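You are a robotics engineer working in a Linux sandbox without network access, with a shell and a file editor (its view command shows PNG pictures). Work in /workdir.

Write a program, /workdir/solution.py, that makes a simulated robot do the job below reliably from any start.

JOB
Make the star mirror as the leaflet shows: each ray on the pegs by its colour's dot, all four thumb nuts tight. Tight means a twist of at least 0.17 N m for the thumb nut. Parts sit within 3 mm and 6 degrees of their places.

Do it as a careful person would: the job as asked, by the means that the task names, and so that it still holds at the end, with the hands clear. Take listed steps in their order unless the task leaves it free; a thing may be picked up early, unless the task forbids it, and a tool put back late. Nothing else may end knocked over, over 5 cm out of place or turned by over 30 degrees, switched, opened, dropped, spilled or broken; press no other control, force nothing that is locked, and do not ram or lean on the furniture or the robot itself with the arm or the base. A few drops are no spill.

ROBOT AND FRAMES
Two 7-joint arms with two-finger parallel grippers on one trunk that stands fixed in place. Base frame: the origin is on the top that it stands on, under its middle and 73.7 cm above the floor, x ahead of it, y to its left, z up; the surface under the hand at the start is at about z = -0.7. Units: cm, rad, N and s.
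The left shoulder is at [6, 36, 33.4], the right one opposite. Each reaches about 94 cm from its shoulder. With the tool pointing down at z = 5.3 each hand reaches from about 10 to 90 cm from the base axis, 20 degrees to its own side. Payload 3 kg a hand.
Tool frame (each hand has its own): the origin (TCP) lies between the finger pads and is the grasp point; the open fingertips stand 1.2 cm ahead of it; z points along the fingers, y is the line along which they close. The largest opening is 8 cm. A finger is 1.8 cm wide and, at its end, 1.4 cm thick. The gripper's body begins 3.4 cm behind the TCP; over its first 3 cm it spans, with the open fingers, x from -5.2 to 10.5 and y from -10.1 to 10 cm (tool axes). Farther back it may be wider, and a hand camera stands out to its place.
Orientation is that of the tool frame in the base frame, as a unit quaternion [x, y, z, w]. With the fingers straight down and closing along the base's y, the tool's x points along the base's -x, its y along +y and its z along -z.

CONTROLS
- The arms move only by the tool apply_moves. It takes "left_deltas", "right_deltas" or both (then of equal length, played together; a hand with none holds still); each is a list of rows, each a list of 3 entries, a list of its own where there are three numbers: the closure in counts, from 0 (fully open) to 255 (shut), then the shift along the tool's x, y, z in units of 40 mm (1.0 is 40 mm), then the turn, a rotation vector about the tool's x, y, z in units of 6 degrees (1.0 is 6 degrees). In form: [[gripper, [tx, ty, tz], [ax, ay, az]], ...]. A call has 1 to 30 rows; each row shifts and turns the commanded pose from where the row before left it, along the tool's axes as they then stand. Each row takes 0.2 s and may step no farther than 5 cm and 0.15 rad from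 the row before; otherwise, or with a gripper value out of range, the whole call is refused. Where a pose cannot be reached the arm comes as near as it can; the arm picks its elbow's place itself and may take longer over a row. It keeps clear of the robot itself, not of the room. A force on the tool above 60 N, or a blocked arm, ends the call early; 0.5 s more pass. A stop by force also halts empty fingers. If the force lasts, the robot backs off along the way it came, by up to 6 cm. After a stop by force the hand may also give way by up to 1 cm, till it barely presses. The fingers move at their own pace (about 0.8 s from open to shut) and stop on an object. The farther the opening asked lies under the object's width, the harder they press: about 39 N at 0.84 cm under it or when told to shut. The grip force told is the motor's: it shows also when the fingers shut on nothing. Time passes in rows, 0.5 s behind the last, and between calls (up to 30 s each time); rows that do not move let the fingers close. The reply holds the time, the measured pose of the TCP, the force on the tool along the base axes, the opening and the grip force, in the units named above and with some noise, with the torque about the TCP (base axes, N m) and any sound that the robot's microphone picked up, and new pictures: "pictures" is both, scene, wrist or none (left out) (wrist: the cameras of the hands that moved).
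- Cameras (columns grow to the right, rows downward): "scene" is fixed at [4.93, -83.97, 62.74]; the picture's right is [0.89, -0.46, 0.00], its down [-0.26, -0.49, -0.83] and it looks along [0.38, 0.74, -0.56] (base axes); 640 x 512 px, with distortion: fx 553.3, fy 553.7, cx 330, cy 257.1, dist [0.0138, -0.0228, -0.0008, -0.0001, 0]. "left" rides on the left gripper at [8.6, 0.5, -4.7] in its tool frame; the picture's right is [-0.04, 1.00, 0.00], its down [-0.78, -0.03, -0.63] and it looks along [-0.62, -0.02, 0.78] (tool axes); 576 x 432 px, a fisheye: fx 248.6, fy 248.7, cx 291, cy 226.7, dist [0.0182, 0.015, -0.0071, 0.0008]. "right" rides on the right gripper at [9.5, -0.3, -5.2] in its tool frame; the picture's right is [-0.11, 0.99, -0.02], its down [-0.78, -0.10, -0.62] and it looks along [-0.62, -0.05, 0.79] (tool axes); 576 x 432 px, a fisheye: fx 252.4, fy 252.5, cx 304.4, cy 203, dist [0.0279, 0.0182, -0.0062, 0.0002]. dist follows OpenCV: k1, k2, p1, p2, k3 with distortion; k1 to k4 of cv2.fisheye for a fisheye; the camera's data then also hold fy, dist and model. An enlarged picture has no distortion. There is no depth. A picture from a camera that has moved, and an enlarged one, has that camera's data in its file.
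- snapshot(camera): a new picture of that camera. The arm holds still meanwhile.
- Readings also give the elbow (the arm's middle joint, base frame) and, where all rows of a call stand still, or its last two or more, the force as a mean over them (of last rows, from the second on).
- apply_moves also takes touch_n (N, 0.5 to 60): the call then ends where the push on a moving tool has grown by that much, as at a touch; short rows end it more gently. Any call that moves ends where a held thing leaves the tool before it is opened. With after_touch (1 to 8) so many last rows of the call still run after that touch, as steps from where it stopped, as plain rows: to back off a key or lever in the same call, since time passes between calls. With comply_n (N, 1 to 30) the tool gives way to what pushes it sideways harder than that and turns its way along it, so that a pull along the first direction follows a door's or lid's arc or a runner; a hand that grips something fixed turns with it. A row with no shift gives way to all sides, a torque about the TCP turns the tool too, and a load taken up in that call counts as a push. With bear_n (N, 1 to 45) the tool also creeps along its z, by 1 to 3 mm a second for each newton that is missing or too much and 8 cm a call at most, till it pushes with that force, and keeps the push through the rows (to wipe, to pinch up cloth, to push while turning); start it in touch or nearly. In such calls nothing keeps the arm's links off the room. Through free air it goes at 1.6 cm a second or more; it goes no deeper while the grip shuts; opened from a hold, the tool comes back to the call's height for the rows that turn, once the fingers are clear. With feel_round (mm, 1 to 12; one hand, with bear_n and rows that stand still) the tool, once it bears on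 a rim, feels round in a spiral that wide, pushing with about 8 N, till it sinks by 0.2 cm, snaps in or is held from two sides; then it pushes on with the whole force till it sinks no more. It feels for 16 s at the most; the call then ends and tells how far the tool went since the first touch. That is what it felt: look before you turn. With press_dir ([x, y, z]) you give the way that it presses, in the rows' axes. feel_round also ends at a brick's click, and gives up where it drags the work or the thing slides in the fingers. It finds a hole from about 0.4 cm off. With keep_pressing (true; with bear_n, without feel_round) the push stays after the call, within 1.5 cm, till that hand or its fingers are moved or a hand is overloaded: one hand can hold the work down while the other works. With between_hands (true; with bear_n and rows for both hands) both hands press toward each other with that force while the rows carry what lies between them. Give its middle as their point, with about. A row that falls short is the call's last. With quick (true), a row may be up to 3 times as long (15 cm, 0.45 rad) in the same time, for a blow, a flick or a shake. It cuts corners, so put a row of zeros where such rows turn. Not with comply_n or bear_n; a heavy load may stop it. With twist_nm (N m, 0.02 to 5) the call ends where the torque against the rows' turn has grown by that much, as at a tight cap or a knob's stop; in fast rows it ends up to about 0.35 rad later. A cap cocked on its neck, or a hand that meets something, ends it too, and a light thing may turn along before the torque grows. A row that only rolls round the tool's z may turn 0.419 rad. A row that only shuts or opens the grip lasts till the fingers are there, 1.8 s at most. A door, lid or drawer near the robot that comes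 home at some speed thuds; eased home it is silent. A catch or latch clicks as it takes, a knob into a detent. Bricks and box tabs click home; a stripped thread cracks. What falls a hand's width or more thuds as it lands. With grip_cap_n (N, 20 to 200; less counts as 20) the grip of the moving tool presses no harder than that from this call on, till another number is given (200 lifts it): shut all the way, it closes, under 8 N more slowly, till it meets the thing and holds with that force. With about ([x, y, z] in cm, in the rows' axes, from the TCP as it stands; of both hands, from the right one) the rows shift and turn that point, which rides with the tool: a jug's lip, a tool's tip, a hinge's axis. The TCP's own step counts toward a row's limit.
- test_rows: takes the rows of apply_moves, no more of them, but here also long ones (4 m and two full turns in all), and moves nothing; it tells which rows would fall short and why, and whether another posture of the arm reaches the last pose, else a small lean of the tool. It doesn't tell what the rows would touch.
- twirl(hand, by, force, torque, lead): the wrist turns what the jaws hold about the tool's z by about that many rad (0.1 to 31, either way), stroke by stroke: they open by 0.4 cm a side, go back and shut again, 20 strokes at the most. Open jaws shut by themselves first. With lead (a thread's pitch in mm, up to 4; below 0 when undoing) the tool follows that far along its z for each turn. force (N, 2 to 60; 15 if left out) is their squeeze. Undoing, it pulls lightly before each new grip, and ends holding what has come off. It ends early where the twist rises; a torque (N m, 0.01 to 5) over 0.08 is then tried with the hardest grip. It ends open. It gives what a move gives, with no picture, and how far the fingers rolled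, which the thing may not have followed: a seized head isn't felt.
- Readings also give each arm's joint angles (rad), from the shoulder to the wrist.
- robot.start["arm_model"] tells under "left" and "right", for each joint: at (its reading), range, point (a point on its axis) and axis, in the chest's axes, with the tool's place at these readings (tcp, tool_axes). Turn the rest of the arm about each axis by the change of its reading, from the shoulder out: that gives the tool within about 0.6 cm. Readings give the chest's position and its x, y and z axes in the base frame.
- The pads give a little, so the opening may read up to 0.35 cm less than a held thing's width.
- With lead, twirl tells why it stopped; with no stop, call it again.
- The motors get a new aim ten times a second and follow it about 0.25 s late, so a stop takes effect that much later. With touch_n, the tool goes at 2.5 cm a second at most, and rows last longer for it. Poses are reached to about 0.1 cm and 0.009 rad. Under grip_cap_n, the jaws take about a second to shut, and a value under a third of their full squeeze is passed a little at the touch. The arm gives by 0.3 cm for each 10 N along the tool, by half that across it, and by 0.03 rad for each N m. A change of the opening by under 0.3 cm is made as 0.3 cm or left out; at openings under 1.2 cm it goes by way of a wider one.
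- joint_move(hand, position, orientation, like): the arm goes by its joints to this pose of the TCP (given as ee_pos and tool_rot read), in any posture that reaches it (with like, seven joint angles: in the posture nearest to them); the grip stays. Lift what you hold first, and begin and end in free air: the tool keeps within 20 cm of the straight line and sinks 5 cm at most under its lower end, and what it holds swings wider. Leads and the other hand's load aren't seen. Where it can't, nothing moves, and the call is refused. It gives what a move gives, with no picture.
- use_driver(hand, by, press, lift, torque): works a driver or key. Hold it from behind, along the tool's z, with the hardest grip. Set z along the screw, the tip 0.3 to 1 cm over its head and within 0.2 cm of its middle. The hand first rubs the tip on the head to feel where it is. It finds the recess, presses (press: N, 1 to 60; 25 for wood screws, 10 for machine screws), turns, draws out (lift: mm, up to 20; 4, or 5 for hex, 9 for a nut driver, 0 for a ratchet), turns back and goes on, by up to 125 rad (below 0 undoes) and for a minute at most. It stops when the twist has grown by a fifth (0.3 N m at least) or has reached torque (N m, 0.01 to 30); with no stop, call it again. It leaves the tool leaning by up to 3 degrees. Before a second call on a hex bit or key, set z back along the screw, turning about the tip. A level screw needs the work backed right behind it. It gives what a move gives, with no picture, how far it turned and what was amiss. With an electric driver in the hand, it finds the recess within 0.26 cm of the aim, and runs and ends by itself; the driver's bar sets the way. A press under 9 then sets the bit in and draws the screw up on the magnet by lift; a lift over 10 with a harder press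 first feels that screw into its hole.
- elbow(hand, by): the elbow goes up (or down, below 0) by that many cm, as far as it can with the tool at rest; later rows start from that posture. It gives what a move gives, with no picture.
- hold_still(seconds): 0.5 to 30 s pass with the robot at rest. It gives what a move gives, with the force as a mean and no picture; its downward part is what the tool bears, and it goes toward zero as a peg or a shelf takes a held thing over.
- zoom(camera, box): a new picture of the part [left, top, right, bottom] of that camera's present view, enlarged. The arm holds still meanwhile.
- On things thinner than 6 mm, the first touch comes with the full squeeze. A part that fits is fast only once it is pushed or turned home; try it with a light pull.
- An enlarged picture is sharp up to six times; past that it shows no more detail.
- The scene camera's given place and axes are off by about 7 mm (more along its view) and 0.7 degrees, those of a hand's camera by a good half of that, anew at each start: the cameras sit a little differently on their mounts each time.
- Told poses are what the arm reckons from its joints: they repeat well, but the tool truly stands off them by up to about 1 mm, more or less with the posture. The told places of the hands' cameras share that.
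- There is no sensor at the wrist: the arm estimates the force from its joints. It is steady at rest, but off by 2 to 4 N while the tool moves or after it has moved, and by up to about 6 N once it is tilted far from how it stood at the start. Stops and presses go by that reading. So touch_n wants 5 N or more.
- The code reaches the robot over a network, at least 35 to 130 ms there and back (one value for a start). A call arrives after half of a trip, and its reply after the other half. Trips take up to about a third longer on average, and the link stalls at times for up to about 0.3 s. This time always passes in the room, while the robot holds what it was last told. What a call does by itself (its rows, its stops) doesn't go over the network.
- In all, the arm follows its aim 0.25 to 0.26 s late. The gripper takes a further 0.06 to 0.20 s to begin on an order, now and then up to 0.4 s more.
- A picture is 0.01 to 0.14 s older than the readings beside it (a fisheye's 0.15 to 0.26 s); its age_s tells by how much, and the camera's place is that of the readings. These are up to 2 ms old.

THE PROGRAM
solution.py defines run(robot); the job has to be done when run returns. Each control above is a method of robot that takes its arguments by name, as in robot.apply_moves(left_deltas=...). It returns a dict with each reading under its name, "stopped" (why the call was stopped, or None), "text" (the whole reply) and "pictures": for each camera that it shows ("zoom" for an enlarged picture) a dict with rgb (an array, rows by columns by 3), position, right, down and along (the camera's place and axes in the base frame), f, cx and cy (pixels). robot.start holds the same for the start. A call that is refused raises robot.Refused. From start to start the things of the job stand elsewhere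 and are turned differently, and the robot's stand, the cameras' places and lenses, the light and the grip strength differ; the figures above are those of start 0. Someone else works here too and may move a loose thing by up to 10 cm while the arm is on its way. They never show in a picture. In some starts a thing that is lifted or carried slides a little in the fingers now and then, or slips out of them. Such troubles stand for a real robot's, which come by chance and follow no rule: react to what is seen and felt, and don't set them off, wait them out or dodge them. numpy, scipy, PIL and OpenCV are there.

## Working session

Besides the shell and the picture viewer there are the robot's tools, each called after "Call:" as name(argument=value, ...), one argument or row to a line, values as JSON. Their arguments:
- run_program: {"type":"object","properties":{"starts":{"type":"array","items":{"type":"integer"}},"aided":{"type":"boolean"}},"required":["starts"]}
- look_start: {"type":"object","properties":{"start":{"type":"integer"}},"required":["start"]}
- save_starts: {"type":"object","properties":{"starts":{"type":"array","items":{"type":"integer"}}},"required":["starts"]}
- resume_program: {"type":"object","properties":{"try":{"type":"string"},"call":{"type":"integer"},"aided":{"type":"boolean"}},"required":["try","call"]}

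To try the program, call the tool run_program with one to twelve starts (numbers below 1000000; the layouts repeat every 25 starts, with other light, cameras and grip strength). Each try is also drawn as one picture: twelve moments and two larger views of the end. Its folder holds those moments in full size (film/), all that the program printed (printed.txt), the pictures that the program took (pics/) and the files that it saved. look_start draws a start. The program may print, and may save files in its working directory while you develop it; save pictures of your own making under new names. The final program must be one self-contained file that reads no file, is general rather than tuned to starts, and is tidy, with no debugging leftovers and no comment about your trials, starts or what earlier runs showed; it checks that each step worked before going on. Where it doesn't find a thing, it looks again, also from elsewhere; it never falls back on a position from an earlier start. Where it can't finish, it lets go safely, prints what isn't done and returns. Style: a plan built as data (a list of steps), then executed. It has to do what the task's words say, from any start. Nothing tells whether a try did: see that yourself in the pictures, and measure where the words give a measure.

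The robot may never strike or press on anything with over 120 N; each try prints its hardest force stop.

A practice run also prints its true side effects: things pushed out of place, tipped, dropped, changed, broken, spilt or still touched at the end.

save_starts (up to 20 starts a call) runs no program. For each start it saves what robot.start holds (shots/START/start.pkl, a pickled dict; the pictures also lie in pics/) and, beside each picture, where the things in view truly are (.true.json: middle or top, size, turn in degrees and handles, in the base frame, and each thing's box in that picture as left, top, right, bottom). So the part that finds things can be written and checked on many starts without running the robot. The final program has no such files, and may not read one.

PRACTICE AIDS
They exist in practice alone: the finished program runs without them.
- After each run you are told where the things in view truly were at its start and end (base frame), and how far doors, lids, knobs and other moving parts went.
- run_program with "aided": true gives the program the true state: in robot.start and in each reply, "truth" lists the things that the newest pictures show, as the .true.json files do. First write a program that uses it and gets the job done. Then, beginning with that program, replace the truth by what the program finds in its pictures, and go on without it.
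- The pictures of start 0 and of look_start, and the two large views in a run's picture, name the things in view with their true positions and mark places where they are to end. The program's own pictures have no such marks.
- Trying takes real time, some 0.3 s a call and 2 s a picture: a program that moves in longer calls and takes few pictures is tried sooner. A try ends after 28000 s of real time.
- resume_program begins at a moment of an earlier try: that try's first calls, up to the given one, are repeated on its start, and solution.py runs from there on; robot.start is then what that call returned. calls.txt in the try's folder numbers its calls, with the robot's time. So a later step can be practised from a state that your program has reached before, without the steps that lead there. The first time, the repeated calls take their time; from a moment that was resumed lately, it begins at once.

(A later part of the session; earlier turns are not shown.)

Call:
run_program(
  starts=[518,510,520,502,503,505,512,514,517,519,522,524],
)

```text
start 518: the program ran to its end; ended at 1140 s after 918 calls; force stops 0; side effects: none; picture: runs/053_start518/film.png
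truly, at the start (base frame, cm): forked ray middle [28.5, -6.9, 1.5], turned 5.0 degrees; forked ray middle [28.6, 30.9, 1.5], turned -175.0 degrees; forked ray middle [27.9, -15.5, 1.5], turned -11.0 degrees; forked ray middle [42.6, -7.6, 1.5], turned 172.0 degrees; forked ray middle [43.1, 38.4, 1.5], turned 0.0 degrees; forked ray middle [42.0, -15.1, 1.5], turned -178.0 degrees; forked ray middle [43.4, 30.2, 1.5], turned -168.0 degrees; forked ray middle [28.9, 38.3, 1.5], turned -178.0 degrees; hanger strap middle [43.7, 48.2, 1.5], turned 81.0 degrees; round mirror middle [25.7, -29.5, 1.3], turned 119.0 degrees; clamp ring middle [42.2, -24.5, 1.6], turned 72.0 degrees; thumb nut middle [30.2, 48.6, 1.2], turned 99.0 degrees; thumb nut middle [31.5, 54.6, 0.7], turned 62.0 degrees; leaflet middle [62.4, 10.0, 13.4], turned -91.0 degrees; eight-sided backboard middle [35.5, 11.6, 2.0], turned -91.0 degrees; mirror kit board middle [35.5, 11.6, 0.6], turned -91.0 degrees
truly, at the end (base frame, cm): forked ray middle [27.9, 8.7, 1.6], turned -159.0 degrees; forked ray middle [38.9, 19.1, 1.6], turned 66.0 degrees; forked ray middle [38.4, 3.9, 1.6], turned -71.0 degrees; forked ray middle [32.2, 4.1, 1.6], turned -114.0 degrees; forked ray middle [43.3, 14.5, 1.6], turned 20.0 degrees; forked ray middle [43.0, 8.2, 1.6], turned -24.0 degrees; forked ray middle [32.7, 19.3, 1.6], turned 110.0 degrees; forked ray middle [28.1, 15.0, 1.6], turned 156.0 degrees; hanger strap middle [44.1, 11.3, 1.6], turned -92.0 degrees; round mirror middle [35.5, 11.6, 2.2], turned -68.0 degrees; clamp ring middle [35.6, 11.6, 2.1], turned 88.0 degrees; thumb nut middle [35.7, 15.8, 3.0], turned -67.0 degrees; thumb nut middle [39.8, 11.4, 3.0], turned -88.0 degrees; thumb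 nut middle [31.3, 11.7, 3.0], turned 38.0 degrees; thumb nut middle [35.4, 7.3, 3.0], turned -46.0 degrees
Trouble: no thumb nut lay ready to be gripped
The star mirror is assembled and its four nuts are tight.

start 510: the program ran to its end; ended at 1323 s after 978 calls; force stops 0; side effects: none; picture: runs/053_start510/film.png
truly, at the start (base frame, cm): forked ray middle [28.3, -3.4, 1.2], turned -176.0 degrees; forked ray middle [37.8, 43.7, 1.2], turned 10.0 degrees; forked ray middle [27.1, 5.3, 1.2], turned -178.0 degrees; forked ray middle [42.3, 6.2, 1.2], turned -168.0 degrees; forked ray middle [23.8, 41.6, 1.2], turned 15.0 degrees; forked ray middle [37.4, 51.7, 1.2], turned 12.0 degrees; forked ray middle [23.0, 49.9, 1.2], turned -173.0 degrees; forked ray middle [42.6, -2.1, 1.2], turned 13.0 degrees; hanger strap middle [37.2, 60.9, 1.2], turned -105.0 degrees; round mirror middle [20.9, -18.5, 0.8], turned 36.0 degrees; clamp ring middle [44.1, -11.1, 1.3], turned -83.0 degrees; thumb nut middle [17.7, 58.3, 0.8], turned -176.0 degrees; thumb nut middle [14.9, 60.7, 0.8], turned -8.0 degrees; thumb nut middle [23.6, 58.9, 0.8], turned -1.0 degrees; thumb nut middle [31.6, 67.2, 0.1], turned 105.0 degrees; leaflet middle [59.3, 27.0, 12.9], turned -84.0 degrees
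truly, at the end (base frame, cm): forked ray middle [36.5, 16.9, 1.3], turned -63.0 degrees; forked ray middle [35.3, 31.8, 1.2], turned 72.0 degrees; forked ray middle [25.6, 20.6, 1.3], turned -154.0 degrees; forked ray middle [30.3, 16.4, 1.3], turned -109.0 degrees; forked ray middle [29.2, 31.4, 1.2], turned 117.0 degrees; forked ray middle [25.1, 26.6, 1.2], turned 162.0 degrees; forked ray middle [40.0, 27.8, 1.2], turned 26.0 degrees; forked ray middle [40.6, 21.6, 1.3], turned -19.0 degrees; hanger strap middle [41.3, 24.8, 1.2], turned -86.0 degrees; round mirror middle [32.9, 24.1, 1.8], turned -11.0 degrees; clamp ring middle [32.8, 24.2, 1.7], turned -86.0 degrees; thumb nut middle [33.1, 20.0, 2.6], turned -13.0 degrees; thumb nut middle [28.7, 23.9, 2.6], turned -147.0 degrees; thumb nut middle [32.5, 28.3, 2.6], turned 128.0 degrees; thumb nut middle [37.0, 24.5, 2.6], turned 170.0 degrees
Trouble: stopped (left hand): the held thing left the tool; the commanded pose is now the measured one
The star mirror is assembled and its four nuts are tight.

start 520: the program ran to its end; ended at 1285 s after 968 calls; force stops 0; side effects: none; picture: runs/053_start520/film.png
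truly, at the start (base frame, cm): forked ray middle [30.0, 12.6, 1.3], turned 177.0 degrees; forked ray middle [30.3, 21.0, 1.3], turned 0.0 degrees; forked ray middle [28.7, -34.8, 1.3], turned -13.0 degrees; forked ray middle [44.0, -35.5, 1.3], turned 9.0 degrees; forked ray middle [45.3, 11.7, 1.3], turned 1.0 degrees; forked ray middle [44.5, -26.8, 1.3], turned -178.0 degrees; forked ray middle [29.1, -26.9, 1.3], turned 170.0 degrees; forked ray middle [44.7, 20.2, 1.3], turned -178.0 degrees; hanger strap middle [45.9, 30.0, 1.3], turned 108.0 degrees; round mirror middle [24.7, -41.6, 1.1], turned 76.0 degrees; clamp ring middle [44.1, -44.6, 1.4], turned 62.0 degrees; thumb nut middle [20.5, 21.2, 0.2], turned -95.0 degrees; thumb nut middle [27.5, 34.6, 1.0], turned 118.0 degrees; thumb nut middle [34.6, 28.4, 1.0], turned -152.0 degrees; thumb nut middle [31.6, 42.5, 0.1], turned -37.0 degrees; leaflet middle [64.5, -8.3, 12.6], turned -90.0 degrees
truly, at the end (base frame, cm): forked ray middle [45.0, -4.4, 1.4], turned 19.0 degrees; forked ray middle [40.7, 0.4, 1.4], turned 64.0 degrees; forked ray middle [39.9, -15.2, 1.4], turned -71.0 degrees; forked ray middle [44.7, -10.9, 1.4], turned -26.0 degrees; forked ray middle [34.2, 0.7, 1.4], turned 110.0 degrees; forked ray middle [33.4, -15.0, 1.4], turned -115.0 degrees; forked ray middle [29.1, -10.1, 1.4], turned -159.0 degrees; forked ray middle [29.3, -3.6, 1.4], turned 155.0 degrees; hanger strap middle [45.9, -7.7, 1.4], turned -93.0 degrees; round mirror middle [37.0, -7.4, 2.0], turned 0.0 degrees; clamp ring middle [37.0, -7.3, 1.9], turned 87.0 degrees; thumb nut middle [32.7, -7.1, 2.8], turned -174.0 degrees; thumb nut middle [37.2, -2.9, 2.9], turned -128.0 degrees; thumb nut middle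 [36.8, -11.7, 2.8], turned -143.0 degrees; thumb nut middle [41.4, -7.5, 2.8], turned -18.0 degrees
The star mirror is assembled and its four nuts are tight.

start 502: the program ran to its end; ended at 1233 s after 921 calls; force stops 0; side effects: none; picture: runs/053_start502/film.png
truly, at the start (base frame, cm): forked ray middle [30.7, 25.6, 1.2], turned 7.0 degrees; forked ray middle [40.9, -29.9, 1.2], turned 169.0 degrees; forked ray middle [27.0, -20.5, 1.2], turned -9.0 degrees; forked ray middle [45.3, 24.6, 1.2], turned -23.0 degrees; forked ray middle [41.5, -21.5, 1.2], turned 3.0 degrees; forked ray middle [29.6, 17.2, 1.2], turned -4.0 degrees; forked ray middle [26.8, -28.7, 1.2], turned -174.0 degrees; forked ray middle [44.0, 15.9, 1.2], turned -14.0 degrees; hanger strap middle [46.0, 33.6, 1.2], turned 101.0 degrees; round mirror middle [28.8, -43.7, 1.0], turned -169.0 degrees; clamp ring middle [40.7, -39.1, 1.3], turned -87.0 degrees; thumb nut middle [24.9, 32.4, 0.9], turned -162.0 degrees; thumb nut middle [29.0, 38.6, 0.9], turned -180.0 degrees; thumb nut middle [33.0, 34.0, 0.9], turned 108.0 degrees; thumb nut middle [41.8, 39.4, 0.9], turned -170.0 degrees; leaflet middle [63.4, -5.6, 13.2], turned -93.0 degrees
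truly, at the end (base frame, cm): forked ray middle [43.7, 0.1, 1.3], turned 16.0 degrees; forked ray middle [43.2, -6.1, 1.3], turned -28.0 degrees; forked ray middle [33.3, 5.5, 1.3], turned 107.0 degrees; forked ray middle [28.5, 1.5, 1.3], turned 152.0 degrees; forked ray middle [27.8, -4.8, 1.3], turned -164.0 degrees; forked ray middle [39.6, 5.0, 1.3], turned 62.0 degrees; forked ray middle [38.3, -10.2, 1.3], turned -73.0 degrees; forked ray middle [32.0, -9.7, 1.3], turned -117.0 degrees; hanger strap middle [44.5, -3.1, 1.3], turned -95.0 degrees; round mirror middle [35.9, -2.3, 1.9], turned 125.0 degrees; clamp ring middle [35.8, -2.3, 1.8], turned -95.0 degrees; thumb nut middle [35.4, -6.6, 2.7], turned 1.0 degrees; thumb nut middle [40.0, -2.7, 2.7], turned -33.0 degrees; thumb nut middle [36.1, 1.9, 2.7], turned 48.0 degrees; thumb nut middle [31.5, -1.9, 2.7], turned -169.0 degrees
The star mirror is assembled and its four nuts are tight.

start 503: the program ran to its end; ended at 1178 s after 915 calls; force stops 0; side effects: none; picture: runs/053_start503/film.png
truly, at the start (base frame, cm): forked ray middle [30.5, 46.4, 1.6], turned 170.0 degrees; forked ray middle [44.0, -0.9, 1.6], turned -7.0 degrees; forked ray middle [29.2, -0.6, 1.6], turned -168.0 degrees; forked ray middle [43.1, -9.4, 1.6], turned 7.0 degrees; forked ray middle [30.6, 37.5, 1.6], turned 3.0 degrees; forked ray middle [45.0, 45.5, 1.6], turned -2.0 degrees; forked ray middle [44.8, 37.7, 1.6], turned -10.0 degrees; forked ray middle [28.6, -8.8, 1.6], turned 177.0 degrees; hanger strap middle [46.0, 55.5, 1.6], turned -102.0 degrees; round mirror middle [21.3, -20.7, 1.4], turned 67.0 degrees; clamp ring middle [43.6, -19.0, 1.7], turned 72.0 degrees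; thumb nut middle [18.1, 53.0, 0.3], turned -128.0 degrees; thumb nut middle [23.7, 59.3, 1.2], turned -92.0 degrees; thumb nut middle [33.4, 55.7, 1.2], turned -61.0 degrees; thumb nut middle [45.2, 63.6, 0.3], turned 141.0 degrees; leaflet middle [63.3, 13.8, 12.2], turned -91.0 degrees
truly, at the end (base frame, cm): forked ray middle [44.8, 21.3, 1.7], turned 19.0 degrees; forked ray middle [29.4, 22.2, 1.7], turned 154.0 degrees; forked ray middle [39.7, 10.7, 1.6], turned -71.0 degrees; forked ray middle [44.4, 14.9, 1.6], turned -28.0 degrees; forked ray middle [34.2, 26.4, 1.7], turned 109.0 degrees; forked ray middle [40.5, 26.1, 1.7], turned 65.0 degrees; forked ray middle [29.0, 15.8, 1.6], turned -161.0 degrees; forked ray middle [33.3, 11.0, 1.6], turned -116.0 degrees; hanger strap middle [45.7, 18.0, 1.6], turned -93.0 degrees; round mirror middle [37.0, 18.5, 2.2], turned 100.0 degrees; clamp ring middle [36.9, 18.6, 2.1], turned 86.0 degrees; thumb nut middle [32.6, 18.8, 3.1], turned -103.0 degrees; thumb nut middle [37.2, 22.8, 3.1], turned -137.0 degrees; thumb nut middle [36.7, 14.2, 3.0], turned 21.0 degrees; thumb nut middle [41.2, 18.3, 3.0], turned -28.0 degrees
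The star mirror is assembled and its four nuts are tight.

start 505: the program ran to its end; ended at 1306 s after 1054 calls; force stops 0; side effects: none; picture: runs/053_start505/film.png
truly, at the start (base frame, cm): forked ray middle [42.3, -14.5, 1.0], turned 1.0 degrees; forked ray middle [27.0, 21.8, 1.0], turned 179.0 degrees; forked ray middle [40.5, 30.4, 1.0], turned 178.0 degrees; forked ray middle [27.0, 29.4, 1.0], turned 172.0 degrees; forked ray middle [28.2, -23.4, 1.0], turned 3.0 degrees; forked ray middle [28.7, -14.9, 1.0], turned 2.0 degrees; forked ray middle [40.5, 22.1, 1.0], turned 6.0 degrees; forked ray middle [42.7, -22.3, 1.0], turned -176.0 degrees; hanger strap middle [39.8, 39.2, 1.0], turned -81.0 degrees; round mirror middle [28.5, -35.0, 0.8], turned -3.0 degrees; clamp ring middle [43.5, -31.4, 1.1], turned -61.0 degrees; thumb nut middle [22.2, 43.4, 0.7], turned 148.0 degrees; thumb nut middle [27.7, 34.0, 0.7], turned 176.0 degrees; thumb nut middle [32.7, 48.6, -0.2], turned 150.0 degrees; leaflet middle [62.9, 7.1, 12.5], turned -89.0 degrees; eight-sided backboard middle [34.7, 3.3, 1.5], turned -88.0 degrees
truly, at the end (base frame, cm): forked ray middle [27.4, 0.1, 1.1], turned -156.0 degrees; forked ray middle [37.6, 10.8, 1.1], turned 69.0 degrees; forked ray middle [31.5, 10.7, 1.1], turned 113.0 degrees; forked ray middle [27.3, 6.2, 1.1], turned 158.0 degrees; forked ray middle [38.0, -4.0, 1.1], turned -66.0 degrees; forked ray middle [42.2, 0.4, 1.1], turned -22.0 degrees; forked ray middle [42.1, 6.5, 1.1], turned 23.0 degrees; forked ray middle [31.8, -4.1, 1.1], turned -111.0 degrees; hanger strap middle [43.1, 3.5, 1.1], turned -89.0 degrees; round mirror middle [34.7, 3.3, 1.6], turned -119.0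 degrees; clamp ring middle [34.7, 3.4, 1.5], turned 1.0 degrees; thumb nut middle [38.9, 3.4, 2.4], turned 98.0 degrees; thumb nut middle [34.6, 7.5, 2.4], turned 94.0 degrees; thumb nut middle [30.6, 3.3, 2.4], turned -161.0 degrees; thumb nut middle [34.8, -0.8, 2.4], turned -179.0 degrees
Trouble: the thumb nut is not seen where it was expected
Trouble: the thumb nut is not seen where it was expected
The star mirror is assembled and its four nuts are tight.

start 512: the program ran to its end; ended at 1189 s after 964 calls; force stops 0; side effects: none; picture: runs/053_start512/film.png
truly, at the start (base frame, cm): forked ray middle [32.4, 21.6, 0.8], turned 163.0 degrees; forked ray middle [48.1, 28.9, 0.8], turned 175.0 degrees; forked ray middle [28.7, -15.9, 0.8], turned 6.0 degrees; forked ray middle [43.9, -17.1, 0.8], turned -6.0 degrees; forked ray middle [42.5, -25.6, 0.8], turned 173.0 degrees; forked ray middle [33.1, 30.0, 0.8], turned 7.0 degrees; forked ray middle [46.9, 20.8, 0.8], turned 1.0 degrees; forked ray middle [28.4, -23.9, 0.8], turned -9.0 degrees; hanger strap middle [47.9, 38.6, 0.8], turned -86.0 degrees; round mirror middle [28.2, -32.0, 0.7], turned 103.0 degrees; clamp ring middle [42.0, -35.4, 0.9], turned -65.0 degrees; thumb nut middle [26.9, 38.8, 0.5], turned 122.0 degrees; thumb nut middle [24.7, 48.9, -0.4], turned 138.0 degrees; thumb nut middle [34.0, 37.7, 0.5], turned -12.0 degrees; thumb nut middle [34.4, 44.3, 0.5], turned -162.0 degrees; leaflet middle [64.8, 0.2, 11.6], turned -97.0 degrees
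truly, at the end (base frame, cm): forked ray middle [35.5, 10.5, 0.9], turned 102.0 degrees; forked ray middle [30.5, 6.4, 0.9], turned 152.0 degrees; forked ray middle [29.7, 0.1, 0.9], turned -164.0 degrees; forked ray middle [44.9, -1.5, 0.9], turned -29.0 degrees; forked ray middle [40.0, -5.6, 0.9], turned -74.0 degrees; forked ray middle [41.7, 9.7, 0.9], turned 61.0 degrees; forked ray middle [45.7, 4.8, 0.9], turned 16.0 degrees; forked ray middle [33.7, -4.9, 0.9], turned -119.0 degrees; hanger strap middle [46.3, 1.5, 0.9], turned -96.0 degrees; round mirror middle [37.7, 2.5, 1.5], turned -4.0 degrees; clamp ring middle [37.7, 2.5, 1.4], turned -96.0 degrees; thumb nut middle [38.2, 6.7, 2.3], turned 70.0 degrees; thumb nut middle [42.0, 2.0, 2.3], turned 133.0 degrees; thumb nut middle [37.2, -1.8, 2.3], turned -147.0 degrees; thumb nut middle [33.5, 3.0, 2.3], turned 3.0 degrees
The star mirror is assembled and its four nuts are tight.

start 514: the program ran to its end; ended at 1197 s after 931 calls; force stops 0; side effects: none; picture: runs/053_start514/film.png
truly, at the start (base frame, cm): forked ray middle [46.7, 32.1, 1.0], turned -4.0 degrees; forked ray middle [30.5, 25.5, 1.0], turned 166.0 degrees; forked ray middle [24.6, -13.0, 1.0], turned -2.0 degrees; forked ray middle [39.5, -14.6, 1.0], turned -7.0 degrees; forked ray middle [23.3, -21.1, 1.0], turned -5.0 degrees; forked ray middle [31.9, 34.0, 1.0], turned 157.0 degrees; forked ray middle [44.7, 24.2, 1.0], turned 155.0 degrees; forked ray middle [38.3, -23.1, 1.0], turned -6.0 degrees; hanger strap middle [47.9, 41.7, 1.0], turned -108.0 degrees; round mirror middle [23.1, -37.7, 0.6], turned -150.0 degrees; clamp ring middle [37.3, -33.2, 1.1], turned -93.0 degrees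; thumb nut middle [26.5, 41.7, 0.6], turned -115.0 degrees; thumb nut middle [29.2, 45.2, 0.6], turned 138.0 degrees; thumb nut middle [37.1, 42.7, 0.6], turned 48.0 degrees; thumb nut middle [41.5, 46.1, 0.6], turned -156.0 degrees; leaflet middle [63.6, 3.0, 13.3], turned -98.0 degrees
truly, at the end (base frame, cm): forked ray middle [43.3, 7.4, 1.1], turned 13.0 degrees; forked ray middle [39.4, 12.7, 1.1], turned 58.0 degrees; forked ray middle [26.6, 3.6, 1.1], turned -167.0 degrees; forked ray middle [42.2, 1.0, 1.1], turned -32.0 degrees; forked ray middle [36.9, -2.7, 1.1], turned -76.0 degrees; forked ray middle [27.7, 10.0, 1.1], turned 148.0 degrees; forked ray middle [33.0, 13.8, 1.1], turned 103.0 degrees; forked ray middle [30.5, -1.7, 1.1], turned -122.0 degrees; hanger strap middle [43.7, 4.1, 1.1], turned -99.0 degrees; round mirror middle [35.0, 5.5, 1.7], turned 115.0 degrees; clamp ring middle [34.9, 5.5, 1.6], turned -99.0 degrees; thumb nut middle [34.3, 1.2, 2.5], turned 122.0 degrees; thumb nut middle [39.3, 4.8, 2.5], turned -132.0 degrees; thumb nut middle [35.7, 9.8, 2.5], turned 22.0 degrees; thumb nut middle [30.7, 6.2, 2.5], turned -151.0 degrees
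Trouble: the thumb nut is not seen where it was expected
The star mirror is assembled and its four nuts are tight.

start 517: the program ran to its end; ended at 1302 s after 1024 calls; force stops 1, the hardest at 66 N; side effects: none; picture: runs/053_start517/film.png
truly, at the start (base frame, cm): forked ray middle [26.7, 20.7, 1.7], turned -177.0 degrees; forked ray middle [47.5, -21.9, 1.7], turned 3.0 degrees; forked ray middle [40.4, 23.0, 1.7], turned -166.0 degrees; forked ray middle [33.3, -24.0, 1.7], turned -168.0 degrees; forked ray middle [27.4, 12.2, 1.7], turned 15.0 degrees; forked ray middle [41.6, 15.1, 1.7], turned -165.0 degrees; forked ray middle [48.2, -30.5, 1.7], turned 29.0 degrees; forked ray middle [33.9, -31.7, 1.7], turned -164.0 degrees; hanger strap middle [39.0, 32.1, 1.7], turned -81.0 degrees; round mirror middle [37.7, -46.1, 1.5], turned 40.0 degrees; clamp ring middle [49.6, -39.2, 1.8], turned 91.0 degrees; thumb nut middle [29.8, 29.3, 1.4], turned 143.0 degrees; thumb nut middle [25.8, 34.7, 1.4], turned 140.0 degrees; leaflet middle [65.1, -0.4, 13.7], turned -81.0 degrees; eight-sided backboard middle [37.2, -4.7, 2.2], turned -81.0 degrees; mirror kit board middle [37.2, -4.7, 0.8], turned -81.0 degrees
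truly, at the end (base frame, cm): forked ray middle [33.1, 2.3, 1.8], turned 119.0 degrees; forked ray middle [35.0, -12.5, 1.8], turned -105.0 degrees; forked ray middle [44.1, -0.7, 1.8], turned 30.0 degrees; forked ray middle [44.9, -6.8, 1.8], turned -16.0 degrees; forked ray middle [30.0, -8.7, 1.8], turned -151.0 degrees; forked ray middle [39.2, 3.1, 1.8], turned 74.0 degrees; forked ray middle [41.2, -11.7, 1.8], turned -62.0 degrees; forked ray middle [29.3, -2.6, 1.8], turned 164.0 degrees; hanger strap middle [45.6, -3.6, 1.8], turned -83.0 degrees; round mirror middle [37.0, -4.7, 2.4], turned 123.0 degrees; clamp ring middle [37.1, -4.7, 2.2], turned -173.0 degrees; thumb nut middle [41.3, -4.2, 3.1], turned -39.0 degrees; thumb nut middle [33.0, -5.3, 3.1], turned 118.0 degrees; thumb nut middle [36.6, -0.6, 3.1], turned 16.0 degrees; thumb nut middle [37.7, -8.9, 3.2], turned -98.0 degrees
Trouble: stopped in row 8 (right hand): the force on the tool passed its limit at 66 N (the readings are from after the stop); the commanded pose is now the measured one
The star mirror is assembled and its four nuts are tight.

start 519: the program ran to its end; ended at 1548 s after 1296 calls; force stops 0; side effects: none; picture: runs/053_start519/film.png
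truly, at the start (base frame, cm): forked ray middle [31.5, 22.5, 1.2], turned -5.0 degrees; forked ray middle [32.0, 30.1, 1.2], turned 5.0 degrees; forked ray middle [43.2, -22.9, 1.2], turned 172.0 degrees; forked ray middle [45.6, 29.5, 1.2], turned -17.0 degrees; forked ray middle [29.8, -14.0, 1.2], turned 3.0 degrees; forked ray middle [43.5, -15.0, 1.2], turned 171.0 degrees; forked ray middle [29.3, -22.8, 1.2], turned -10.0 degrees; forked ray middle [45.4, 21.1, 1.2], turned -178.0 degrees; hanger strap middle [46.8, 38.6, 1.2], turned 67.0 degrees; round mirror middle [22.3, -36.9, 1.0], turned 43.0 degrees; clamp ring middle [43.1, -31.9, 1.3], turned 98.0 degrees; thumb nut middle [22.0, 34.7, 0.1], turned -60.0 degrees; thumb nut middle [30.7, 48.2, 0.1], turned -145.0 degrees; thumb nut middle [32.4, 38.3, 0.9], turned -6.0 degrees; thumb nut middle [33.2, 42.1, 0.9], turned -136.0 degrees; leaflet middle [64.9, -3.4, 12.3], turned -96.0 degrees
truly, at the end (base frame, cm): forked ray middle [45.2, 6.1, 1.3], turned 18.0 degrees; forked ray middle [34.0, -3.7, 1.3], turned -116.0 degrees; forked ray middle [30.0, 1.0, 1.3], turned -162.0 degrees; forked ray middle [41.1, 10.6, 1.3], turned 63.0 degrees; forked ray middle [35.0, 11.1, 1.3], turned 109.0 degrees; forked ray middle [44.8, 0.0, 1.3], turned -26.0 degrees; forked ray middle [40.2, -4.1, 1.3], turned -71.0 degrees; forked ray middle [30.4, 7.1, 1.3], turned 153.0 degrees; hanger strap middle [46.0, 3.0, 1.3], turned -94.0 degrees; round mirror middle [37.5, 3.5, 1.9], turned -62.0 degrees; clamp ring middle [37.6, 3.6, 1.8], turned 176.0 degrees; thumb nut middle [37.9, 7.6, 2.6], turned -123.0 degrees; thumb nut middle [41.7, 3.2, 2.7], turned -76.0 degrees; thumb nut middle [37.3, -0.6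, 2.7], turned -85.0 degrees; thumb nut middle [33.5, 3.8, 2.7], turned 15.0 degrees
Trouble: stopped (right hand): the held thing left the tool; the commanded pose is now the measured one
Trouble: the teal ray does not go onto its seat
Trouble: the teal ray slipped out of the fingers
The star mirror is assembled and its four nuts are tight.

start 522: the program ran to its end; ended at 1252 s after 985 calls; force stops 0; side effects: none; picture: runs/053_start522/film.png
truly, at the start (base frame, cm): forked ray middle [28.5, 15.6, 1.0], turned 9.0 degrees; forked ray middle [28.9, 7.3, 1.0], turned 176.0 degrees; forked ray middle [26.9, -29.8, 1.0], turned 175.0 degrees; forked ray middle [40.8, -30.1, 1.0], turned 167.0 degrees; forked ray middle [42.7, 15.0, 1.0], turned -6.0 degrees; forked ray middle [40.0, -38.4, 1.0], turned 176.0 degrees; forked ray middle [43.1, 7.1, 1.0], turned 172.0 degrees; forked ray middle [26.6, -38.1, 1.0], turned -179.0 degrees; hanger strap middle [43.6, 24.5, 1.0], turned 79.0 degrees; round mirror middle [20.8, -56.1, 0.0], turned 21.0 degrees; clamp ring middle [40.3, -48.2, 1.1], turned -77.0 degrees; thumb nut middle [12.5, 9.9, -0.2], turned -80.0 degrees; thumb nut middle [17.6, 24.7, -0.2], turned 48.0 degrees; thumb nut middle [33.2, 25.5, 0.7], turned 107.0 degrees; thumb nut middle [38.8, 33.5, -0.2], turned -179.0 degrees; leaflet middle [62.4, -15.9, 11.7], turned -92.0 degrees
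truly, at the end (base frame, cm): forked ray middle [26.9, -14.1, 1.1], turned -163.0 degrees; forked ray middle [38.2, -4.2, 1.1], turned 63.0 degrees; forked ray middle [37.2, -19.2, 1.1], turned -71.0 degrees; forked ray middle [41.9, -15.2, 1.1], turned -27.0 degrees; forked ray middle [42.4, -8.9, 1.1], turned 18.0 degrees; forked ray middle [31.0, -18.8, 1.1], turned -115.0 degrees; forked ray middle [32.0, -3.8, 1.1], turned 109.0 degrees; forked ray middle [27.3, -7.9, 1.1], turned 153.0 degrees; hanger strap middle [43.1, -12.2, 1.1], turned -95.0 degrees; round mirror middle [34.7, -11.5, 1.7], turned -46.0 degrees; clamp ring middle [34.7, -11.5, 1.6], turned -4.0 degrees; thumb nut middle [38.8, -11.8, 2.5], turned -48.0 degrees; thumb nut middle [34.9, -7.3, 2.5], turned 51.0 degrees; thumb nut middle [34.3, -15.7, 2.5], turned -151.0 degrees; thumb nut middle [30.4, -11.2, 2.5], turned -74.0 degrees
The star mirror is assembled and its four nuts are tight.

start 524: the program ran to its end; ended at 1118 s after 898 calls; force stops 0; side effects: none; picture: runs/053_start524/film.png
truly, at the start (base frame, cm): forked ray middle [36.8, 41.1, 1.7], turned -7.0 degrees; forked ray middle [44.0, -14.8, 1.7], turned 3.0 degrees; forked ray middle [44.3, -6.6, 1.7], turned -175.0 degrees; forked ray middle [30.2, -4.3, 1.7], turned -179.0 degrees; forked ray middle [35.3, 32.6, 1.7], turned 165.0 degrees; forked ray middle [51.0, 39.0, 1.7], turned -8.0 degrees; forked ray middle [50.0, 30.4, 1.7], turned 167.0 degrees; forked ray middle [29.1, -12.9, 1.7], turned -10.0 degrees; hanger strap middle [52.5, 49.2, 1.7], turned -99.0 degrees; round mirror middle [20.9, -30.1, 0.6], turned 61.0 degrees; clamp ring middle [42.7, -24.4, 1.8],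 turned -101.0 degrees; thumb nut middle [18.8, 52.2, 0.5], turned -78.0 degrees; thumb nut middle [17.6, 57.6, 0.5], turned -56.0 degrees; thumb nut middle [37.1, 47.4, 1.3], turned 22.0 degrees; thumb nut middle [42.6, 55.2, 1.3], turned 72.0 degrees; leaflet middle [67.9, 11.4, 12.1], turned -101.0 degrees
truly, at the end (base frame, cm): forked ray middle [32.0, 11.3, 1.8], turned -169.0 degrees; forked ray middle [47.1, 8.8, 1.8], turned -32.0 degrees; forked ray middle [42.0, 5.1, 1.8], turned -76.0 degrees; forked ray middle [33.0, 17.5, 1.8], turned 148.0 degrees; forked ray middle [48.1, 15.1, 1.8], turned 12.0 degrees; forked ray middle [44.4, 20.2, 1.8], turned 59.0 degrees; forked ray middle [38.2, 21.2, 1.8], turned 102.0 degrees; forked ray middle [35.8, 6.1, 1.8], turned -121.0 degrees; hanger strap middle [48.7, 11.8, 1.8], turned -100.0 degrees; round mirror middle [40.0, 13.3, 2.3], turned 35.0 degrees; clamp ring middle [40.1, 13.2, 2.2], turned -99.0 degrees; thumb nut middle [35.9, 13.8, 3.2], turned 45.0 degrees; thumb nut middle [44.3, 12.5, 3.2], turned 76.0 degrees; thumb nut middle [39.4, 8.9, 3.2], turned -132.0 degrees; thumb nut middle [40.8, 17.4, 3.1], turned -40.0 degrees
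The star mirror is assembled and its four nuts are tight.
```

```bash
cd /workdir && cmp solution.py final_v4.py && ls runs/053_start517 runs/053_start517/film | head -40; cat gr.py; cat mont.py; grep -n -i "force\|limit" runs/053_start517/calls.txt | head; sed -n 1,5p runs/053_start517/calls.txt | cut -c1-300
```

```text
runs/053_start517:
calls.txt
film
film.png
pics
printed.txt
solution.py

runs/053_start517/film:
00_0s.png
01_48s.png
02_83s.png
03_136s.png
04_216s.png
05_303s.png
06_463s.png
07_601s.png
08_743s.png
09_915s.png
10_1072s.png
11_1302s.png
import sys,re
for d in sys.argv[1:]:
    L=open(d+'/log.txt').read().split('\n'); out=[]; cur=None
    for l in L:
        if l.strip().startswith('insert'): cur=[l.split()[1][1:],l.split('<')[0].split()[-1],0]; out.append(cur); k=len(l)-len(l.lstrip())
        elif cur and len(l)-len(l.lstrip())<=k: cur=None
        elif cur and l.strip().startswith('board'): cur[2]+=1
    tw=[max(float(x.split('/')[0]) for x in b.split()[1:][-3:]) for a,b in zip(L,L[1:]) if re.search('wrench.*True',a)]
    print(d,len(out),[o for o in out if o[2]>1],tw)
import sys,cv2,numpy as np
def mont(ims,cols=3,out='m.png',scale=1):
    ims=[cv2.imread(i) if isinstance(i,str) else i for i in ims]
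    ims=[cv2.cvtColor(i,cv2.COLOR_GRAY2BGR) if i.ndim==2 else i for i in ims]
    if scale!=1: ims=[cv2.resize(i,None,fx=scale,fy=scale,interpolation=cv2.INTER_AREA if scale<1 else cv2.INTER_CUBIC) for i in ims]
    h=max(i.shape[0] for i in ims);w=max(i.shape[1] for i in ims)
    cols=min(cols,len(ims))
    rows=(len(ims)+cols-1)//cols
    M=np.zeros((rows*h,cols*w,3),np.uint8)
    for k,i in enumerate(ims): M[k//cols*h:k//cols*h+i.shape[0],k%cols*w:k%cols*w+i.shape[1]]=i
    cv2.imwrite(out,M)
if __name__=='__main__':
    mont(sys.argv[3:],int(sys.argv[1]),scale=float(sys.argv[2]))
1 2.5 s apply_moves
2 4.6 s joint_move
3 5.7 s joint_move
4 7.5 s joint_move
5 8.3 s apply_moves
```

View /workdir/runs/053_start517/film.png

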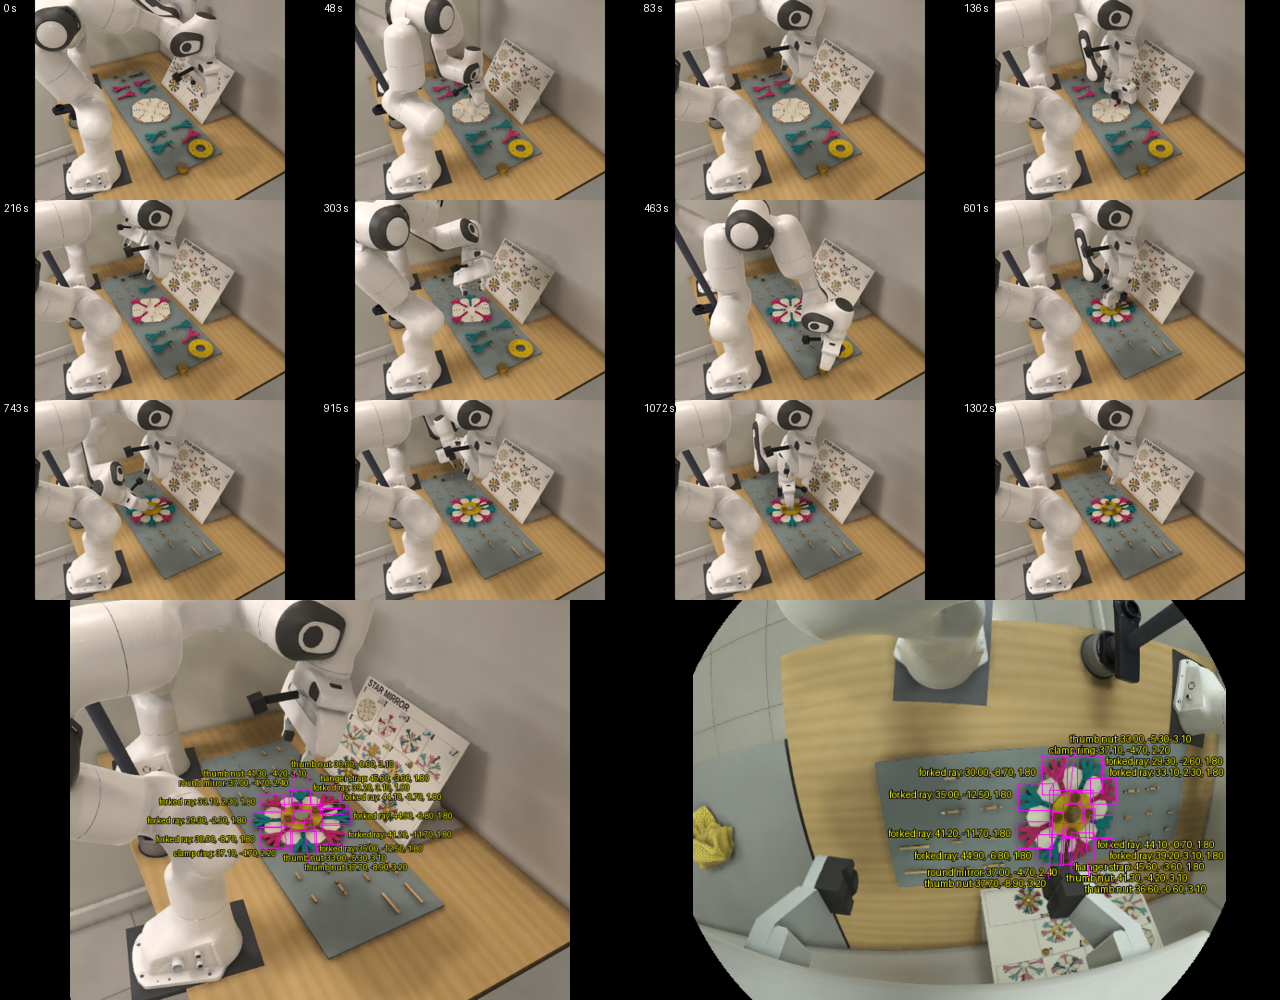

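```bash
cd /workdir && cat dev.py x2.py; ls runs/053_start517/pics | wc -l; ls runs/053_start517/pics | head -8; cat src/e_kit.py
```

```text
# ---- development logging
import sys,pickle,time,traceback,functools
np.set_printoptions(suppress=True,precision=2,linewidth=200)
DEV=dict(n=0,depth=0,body=None)
def short(x):
    if isinstance(x,np.ndarray) and x.shape==(4,4): return '<%.2f %.2f %.2f y%.1f t%.1f>'%(*x[:3,3],yaw_of(x)/DEG,min(tilt_of(x),np.pi-tilt_of(x))/DEG)
    if isinstance(x,Kind): return x.name
    if isinstance(x,Part): return x.kind.name+short(x.frame)
    if isinstance(x,Sighting): return 'S%.2f%s'%(x.score,short(x.frame))
    if isinstance(x,(float,np.floating)): return '%.2f'%x
    if isinstance(x,(list,tuple)): return '['+' '.join(short(y) for y in x[:8])+']'
    if isinstance(x,(str,int,bool,np.bool_,np.ndarray)) or x is None: return str(x)
    if isinstance(x,Move): return '{%s %s %s}'%(x.hand,short(x.part),short(x.hold))
    if isinstance(x,Seat): return str(Step('',x))[5:].replace(' degrees from the brown dot','')
    return ''
def say(*a): print(' '*DEV['depth']+' '.join(x if isinstance(x,str) else short(x) for x in a),flush=True)
def logged(f,enter=True):
    @functools.wraps(f)
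    def g(*a,**k):
        head=f.__name__+' '+' '.join(short(x) for x in a)
        if enter: say('%s @%.0f #%d'%(head,DEV['body'].now['clock'] if DEV['body'] else 0,DEV['n']))
        DEV['depth']+=1
        try: r=f(*a,**k)
        except Exception as e: say('!!',f.__name__,repr(e)); raise
        finally: DEV['depth']-=1
        if not enter: say(head,'->',r)
        elif r is not None: say(' ->',r)
        return r
    return g
_call=Body.call
def call(self,name,**k):
    DEV['body']=self
    try: r=_call(self,name,**k)
    except Refusal as e:
        say('ODD refused',name,str(e)[:300],*([self.joints(k['hand']),np.array(k['like'])] if 'like' in k else [])); raise
    DEV['n']+=1
    if name=='joint_move' and np.abs(self.joints(k['hand'])-k['like']).max()>.15: say('ODD posture',self.joints(k['hand']),np.array(k['like']))
    odd=[l[:200] for l in r['text'].split('\n') if l and not l.startswith(('left_','right_','clock','chest','head pan','left joints','right joints','stopped')) and name not in('zoom','snapshot')]
    if r.get('stopped') or odd: say('  #%d'%DEV['n'],name,str(r.get('stopped'))[:100],'ODD '+' | '.join(odd) if odd else '',*[self.tool(h) for h in HANDS if h+'_deltas' in k or k.get('hand')==h])
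    return r
Body.call=call
_locate=locate
def locate(kind,frame,view,*a,**k):
    t=time.time(); r=_locate(kind,frame,view,*a,**k); say('locate #%d'%DEV['n'],kind,frame,'->',r,'d',gap(frame,r.frame)*[1,1,1,57,57,57],'%.1fs'%(time.time()-t))
    im=view.rgb[...,::-1].astype('u1').copy()
    for p in view.outline(kind.shape,r.frame,k.get('others',()))[1]: cv2.circle(im,tuple(np.rint(p).astype(int)),1,(0,255,0),-1)
    cv2.putText(im,'%d %.2f'%(DEV['n'],r.score),(5,25),0,.9,(0,0,255),2); cv2.imwrite('v%04d.jpg'%DEV['n'],im)
    if r.score<.75:
        v=copy.copy(view); v.tints={}; v.soft=None; v.rgb=v.rgb.astype('u1'); c=v.camera; v.camera=None
        pickle.dump((kind.name,kind.shape.radius,frame,vars(v),c.mount,c.white,a,{x:y for x,y in k.items() if x!='others'},[(s.high,f) for s,f in k.get('others',())]),open('v%04d.pkl'%DEV['n'],'wb'))
    return r
def instrument(cls,names,enter=True):
    for n in names.split():
        if hasattr(cls,n): setattr(cls,n,logged(getattr(cls,n),enter))
instrument(Bench,'find_board calibrate survey dot_colours')
instrument(Fitter,'fit check pick insert press tighten straddle set_down tip_back recover')
instrument(Fitter,'choose confirm wrench',False)
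_of=Bench.offsets
def of(self,part,seat):
    r=_of(self,part,seat)
    if sys._getframe(1).f_code.co_name in('confirm','tighten'): say('offsets',r)
    return r
Bench.offsets=of
_wr=Fitter.wrench
def wr(self,hand):
    DEV['tw']=[]; r=_wr(self,hand); say('twists',' '.join(DEV['tw'])); return r
Fitter.wrench=wr
_tw=Body.twist
def tw(self,hand):
    r=_tw(self,hand); DEV['tw'].append('%.2f/%.2f'%(r,self.width(hand))); return r
Body.twist=tw
Body.force=lambda s,h:np.array(s.now[h+'_ft_force'])
_ot=Body.open_to
def ot(self,hand,w,**k):
    _ot(self,hand,w,**k)
    if w==0: say('closed',self.width(hand),self.now[hand+'_grip_force'],self.force(hand),self.tool(hand),self.joints(hand)[::2])
Body.open_to=ot
_fit=fit
def fit(*a,**k):
    r=_fit(*a,**k); DEV.setdefault('fs',[]).append(r.score); return r
_rb=Bench.refresh_board
def rb(self,hand):
    b=self.board; DEV['fs']=[]; _rb(self,hand); say('board #%d'%DEV['n'],max(DEV['fs']),gap(b,self.board)[[0,1,2,5]]*[1,1,1,57],'' if b is not self.board else 'FAILED')
Bench.refresh_board=rb
_al=Body.allows
def al(self,hand,tool):
    j,r=self.arms[hand].follow(self.joints(hand),tool[:3,3],tool[:3,:3]); c=self.clearance(hand,j)[0]
    if c<0 or not r[0]: say('ODD allows',r[0],c)
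    return _al(self,hand,tool)
Body.allows=al
def wrapped(main):
    def run(robot):
        old=sys.stdout; sys.stdout=open('log.txt','w'); t=time.time()
        try: main(robot)
        except Exception: traceback.print_exc(file=sys.stdout); print('CRASH',file=old)
        finally:
            import resource; print('END',round(time.time()-t),DEV['body'].now['clock'],resource.getrusage(0).ru_maxrss//1024,'MB'); sys.stdout.close(); sys.stdout=old
    return run
run=wrapped(run)
410
000_left.json
000_left.png
000_right.json
000_right.png
000_scene.json
000_scene.png
007_left.json
007_left.png
# ---------------------------------------------------------------- the kit
# Nominal sizes; the kit's true scale is measured on the backboard.

STUD_CIRCLE, STUD_HEIGHT, PEG_HEIGHT, BORE = 4.4, 2.1, 0.9, 0.281
RAY_SEAT, RAY_HOLE, STRAP_PEG, RAY_DOT, STRAP_DOT = 7.4, 0.8, 9.0, 9.5, 10.2
PLY, RING_HEIGHT, MIRROR_HEIGHT, NUT_HEIGHT, BOARD_HEIGHT = 0.38, 0.6, 1.62, 1.3, 0.9
ROUND = 3600
RAY_ANGLES = (np.arange(8) + 0.5) * np.pi / 4
STUD_ANGLES = np.arange(4) * np.pi / 2


def board_shape():
    """The backboard's face is at height 0 and its x axis points at the brown dot."""
    dots = joined(disc(0.395, (STRAP_DOT, 0)), *[disc(0.44, p) for p in polar(RAY_DOT, RAY_ANGLES)])
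    return Shape((-11.5, -11.5), (11.5, 11.5), [(-BOARD_HEIGHT, 0, polygon(8, 11.368))],
                 [dots, without(disc(2.708), disc(2.585))], spacing=0.22)


def pins_shape():
    """The studs and pegs that stand on the backboard."""
    studs = [disc(0.3, p) for p in polar(STUD_CIRCLE, STUD_ANGLES)]
    pegs = [disc(0.25, p) for by in (-RAY_HOLE, RAY_HOLE) for p in polar(RAY_SEAT + by, RAY_ANGLES)]
    pegs.append(disc(0.25, (STRAP_PEG, 0)))
    return Shape((-10, -10), (10, 10), [(0, STUD_HEIGHT, joined(*studs)), (0, PEG_HEIGHT, joined(*pegs))])


def ray_shape():
    """The origin is between the two holes and the fork points along x."""
    stem = stick((-3.84, 0), (6.15, 0), 0.666)
    fork = joined(*[stick((1.3, 0), (5.59, y), 0.666) for y in (-2.468, 2.468)])
    return Shape((-4.6, -3.25), (6.9, 3.25),
                 [(0, PLY / 2, without(stem, disc(0.25, (-RAY_HOLE, 0)), disc(0.25, (RAY_HOLE, 0)))),
                  (PLY / 2, PLY, joined(without(stem, beyond(-1.45, 1)), without(fork, beyond(1.45, -1))))])


def strap_shape():
    """The origin is at the middle hole and the eye points along x."""
    body = joined(stick((-4.646, 0), (3.9, 0), 0.554), disc(1.2, (3.9, 0)))
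    return Shape((-5.3, -1.3), (5.2, 1.3),
                 [(0, PLY, without(body, disc(0.595, (3.9, 0)), disc(0.25), disc(0.295, (-4.6, 0))))])


def ring_shape():
    holes = [disc(0.3, p) for p in polar(STUD_CIRCLE, STUD_ANGLES)]
    return Shape((-5.9, -5.9), (5.9, 5.9), [(0, RING_HEIGHT, without(disc(5.8), disc(2.395), *holes))])


def mirror_shape():
    return Shape((-2.8, -2.8), (2.8, 2.8),
                 [(0, PLY, disc(2.7)), (PLY, MIRROR_HEIGHT, disc(2.1)), (PLY, 1.3, disc(2.3))], [disc(2.04)], traced=1)


def nut_shape():
    return Shape((-1.3, -1.3), (1.3, 1.3),
                 [(0.4, NUT_HEIGHT, without(polygon(12, 1.252), disc(BORE))), (0, 0.45, disc(0.6))],
                 spacing=0.07, traced=1, glancing=0.35)


def bore_shape():
    """The middle of a nut's top; on its other face the foot stands there."""
    return Shape((-0.5, -0.5), (0.5, 0.5), [(0, NUT_HEIGHT, without(disc(1), disc(BORE)))], spacing=0.05)


@dataclass
class Grip:
    """A way to hold a part, in the part's frame."""
    place: tuple            # between the fingertips
    yaw: float
    width: float
    highest: float          # the fingertips hold the part up to this height
    cost: float = 0.0

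    def tool(self, scale, lean=0.0):
        """The tool's pose that brings the lowest edge of the fingertips to the place."""
        sine, cosine = abs(np.sin(lean)), np.cos(lean)
        back, up = max(0, TIP * sine - FINGER_WIDTH / 2 * cosine), TIP * cosine + FINGER_WIDTH / 2 * sine
        return pointing_down(np.multiply(self.place, scale) + polar(back, self.yaw, up), self.yaw, lean)

    def levelled(self, tool):
        """A tool pose on a tilted part. Fingers that reach down to the ground are rolled to the same height."""
        roll = np.clip(tool[2, 1], -0.3, 0.3) if self.place[2] < 0.1 else 0
        tips = pose(apply(tool, TIP * UP))
        return tips @ nudge(np.r_[0, 0, 0, roll * unit(np.cross(UP, tool[:3, 1]))]) @ inverse(tips) @ tool


def both_ways(place, yaw, *rest):
    return [Grip(place, yaw + turn, *rest) for turn in (0, np.pi)]


@dataclass(eq=False)
class Kind:
    name: str
    colour: str
    shape: Shape
    folds: int              # how many times it looks the same in a full turn
    grips: list = ()
    caught: float = 0.0     # within this height over its seat, the pegs or studs are through its holes
    count: int = 1
    glossy: bool = False    # glare may hide its colour
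    tilts: tuple = ()       # steep tilts at which it can come to rest
    tipping: float = 0.0    # it may be set down on its rim, tilted by this share of the hand's lean

    def scaled(self, by):
        return replace(self, shape=self.shape.scaled(by))


def make_kit():
    ray = ray_shape()
    ray_grips = (both_ways((0.25, 0, -0.25), 0, 1.33, 0.06) + both_ways((-1.85, 0, -0.2), 0, 1.33, 0.18, 2)
                 + both_ways((5.5, 0, -0.05), 0, 6.27, 0.22, 5))
    strap_grips = (both_ways((-0.5, 0, -0.2), 0, 1.11, 0.18) + both_ways((1.5, 0, -0.05), 0, 1.11, 0.18, 4)
                   + both_ways((3.9, 0, -0.05), 0, 2.4, 0.18, 5))
    ring_grips = both_ways(polar(4.0, np.pi / 4, 0.05), -np.pi / 4, 3.55, 0.3)
    kinds = [Kind("backboard", "white", board_shape(), 8),
             Kind("pink ray", "pink", ray, 1, ray_grips, 0.55, count=4),
             Kind("teal ray", "teal", ray, 1, ray_grips, 0.55, count=4),
             Kind("hanger strap", "brown", strap_shape(), 1, strap_grips, 0.55),
             Kind("clamp ring", "yellow", ring_shape(), 4, ring_grips, 1.5),
             Kind("mirror", "yellow", mirror_shape(), ROUND, [Grip((0, 0, 0.55), 0, 4.6, 1.0)], 0.25,
                  glossy=True, tipping=0.25),
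             Kind("thumb nut", "yellow", nut_shape(), 12, [Grip((0, 0, 0.55), np.pi / 12, 2.42, 1.05)], 1.0,
                  count=4, glossy=True, tilts=(0.9, 1.5))]
    return {kind.name: kind for kind in kinds}
```

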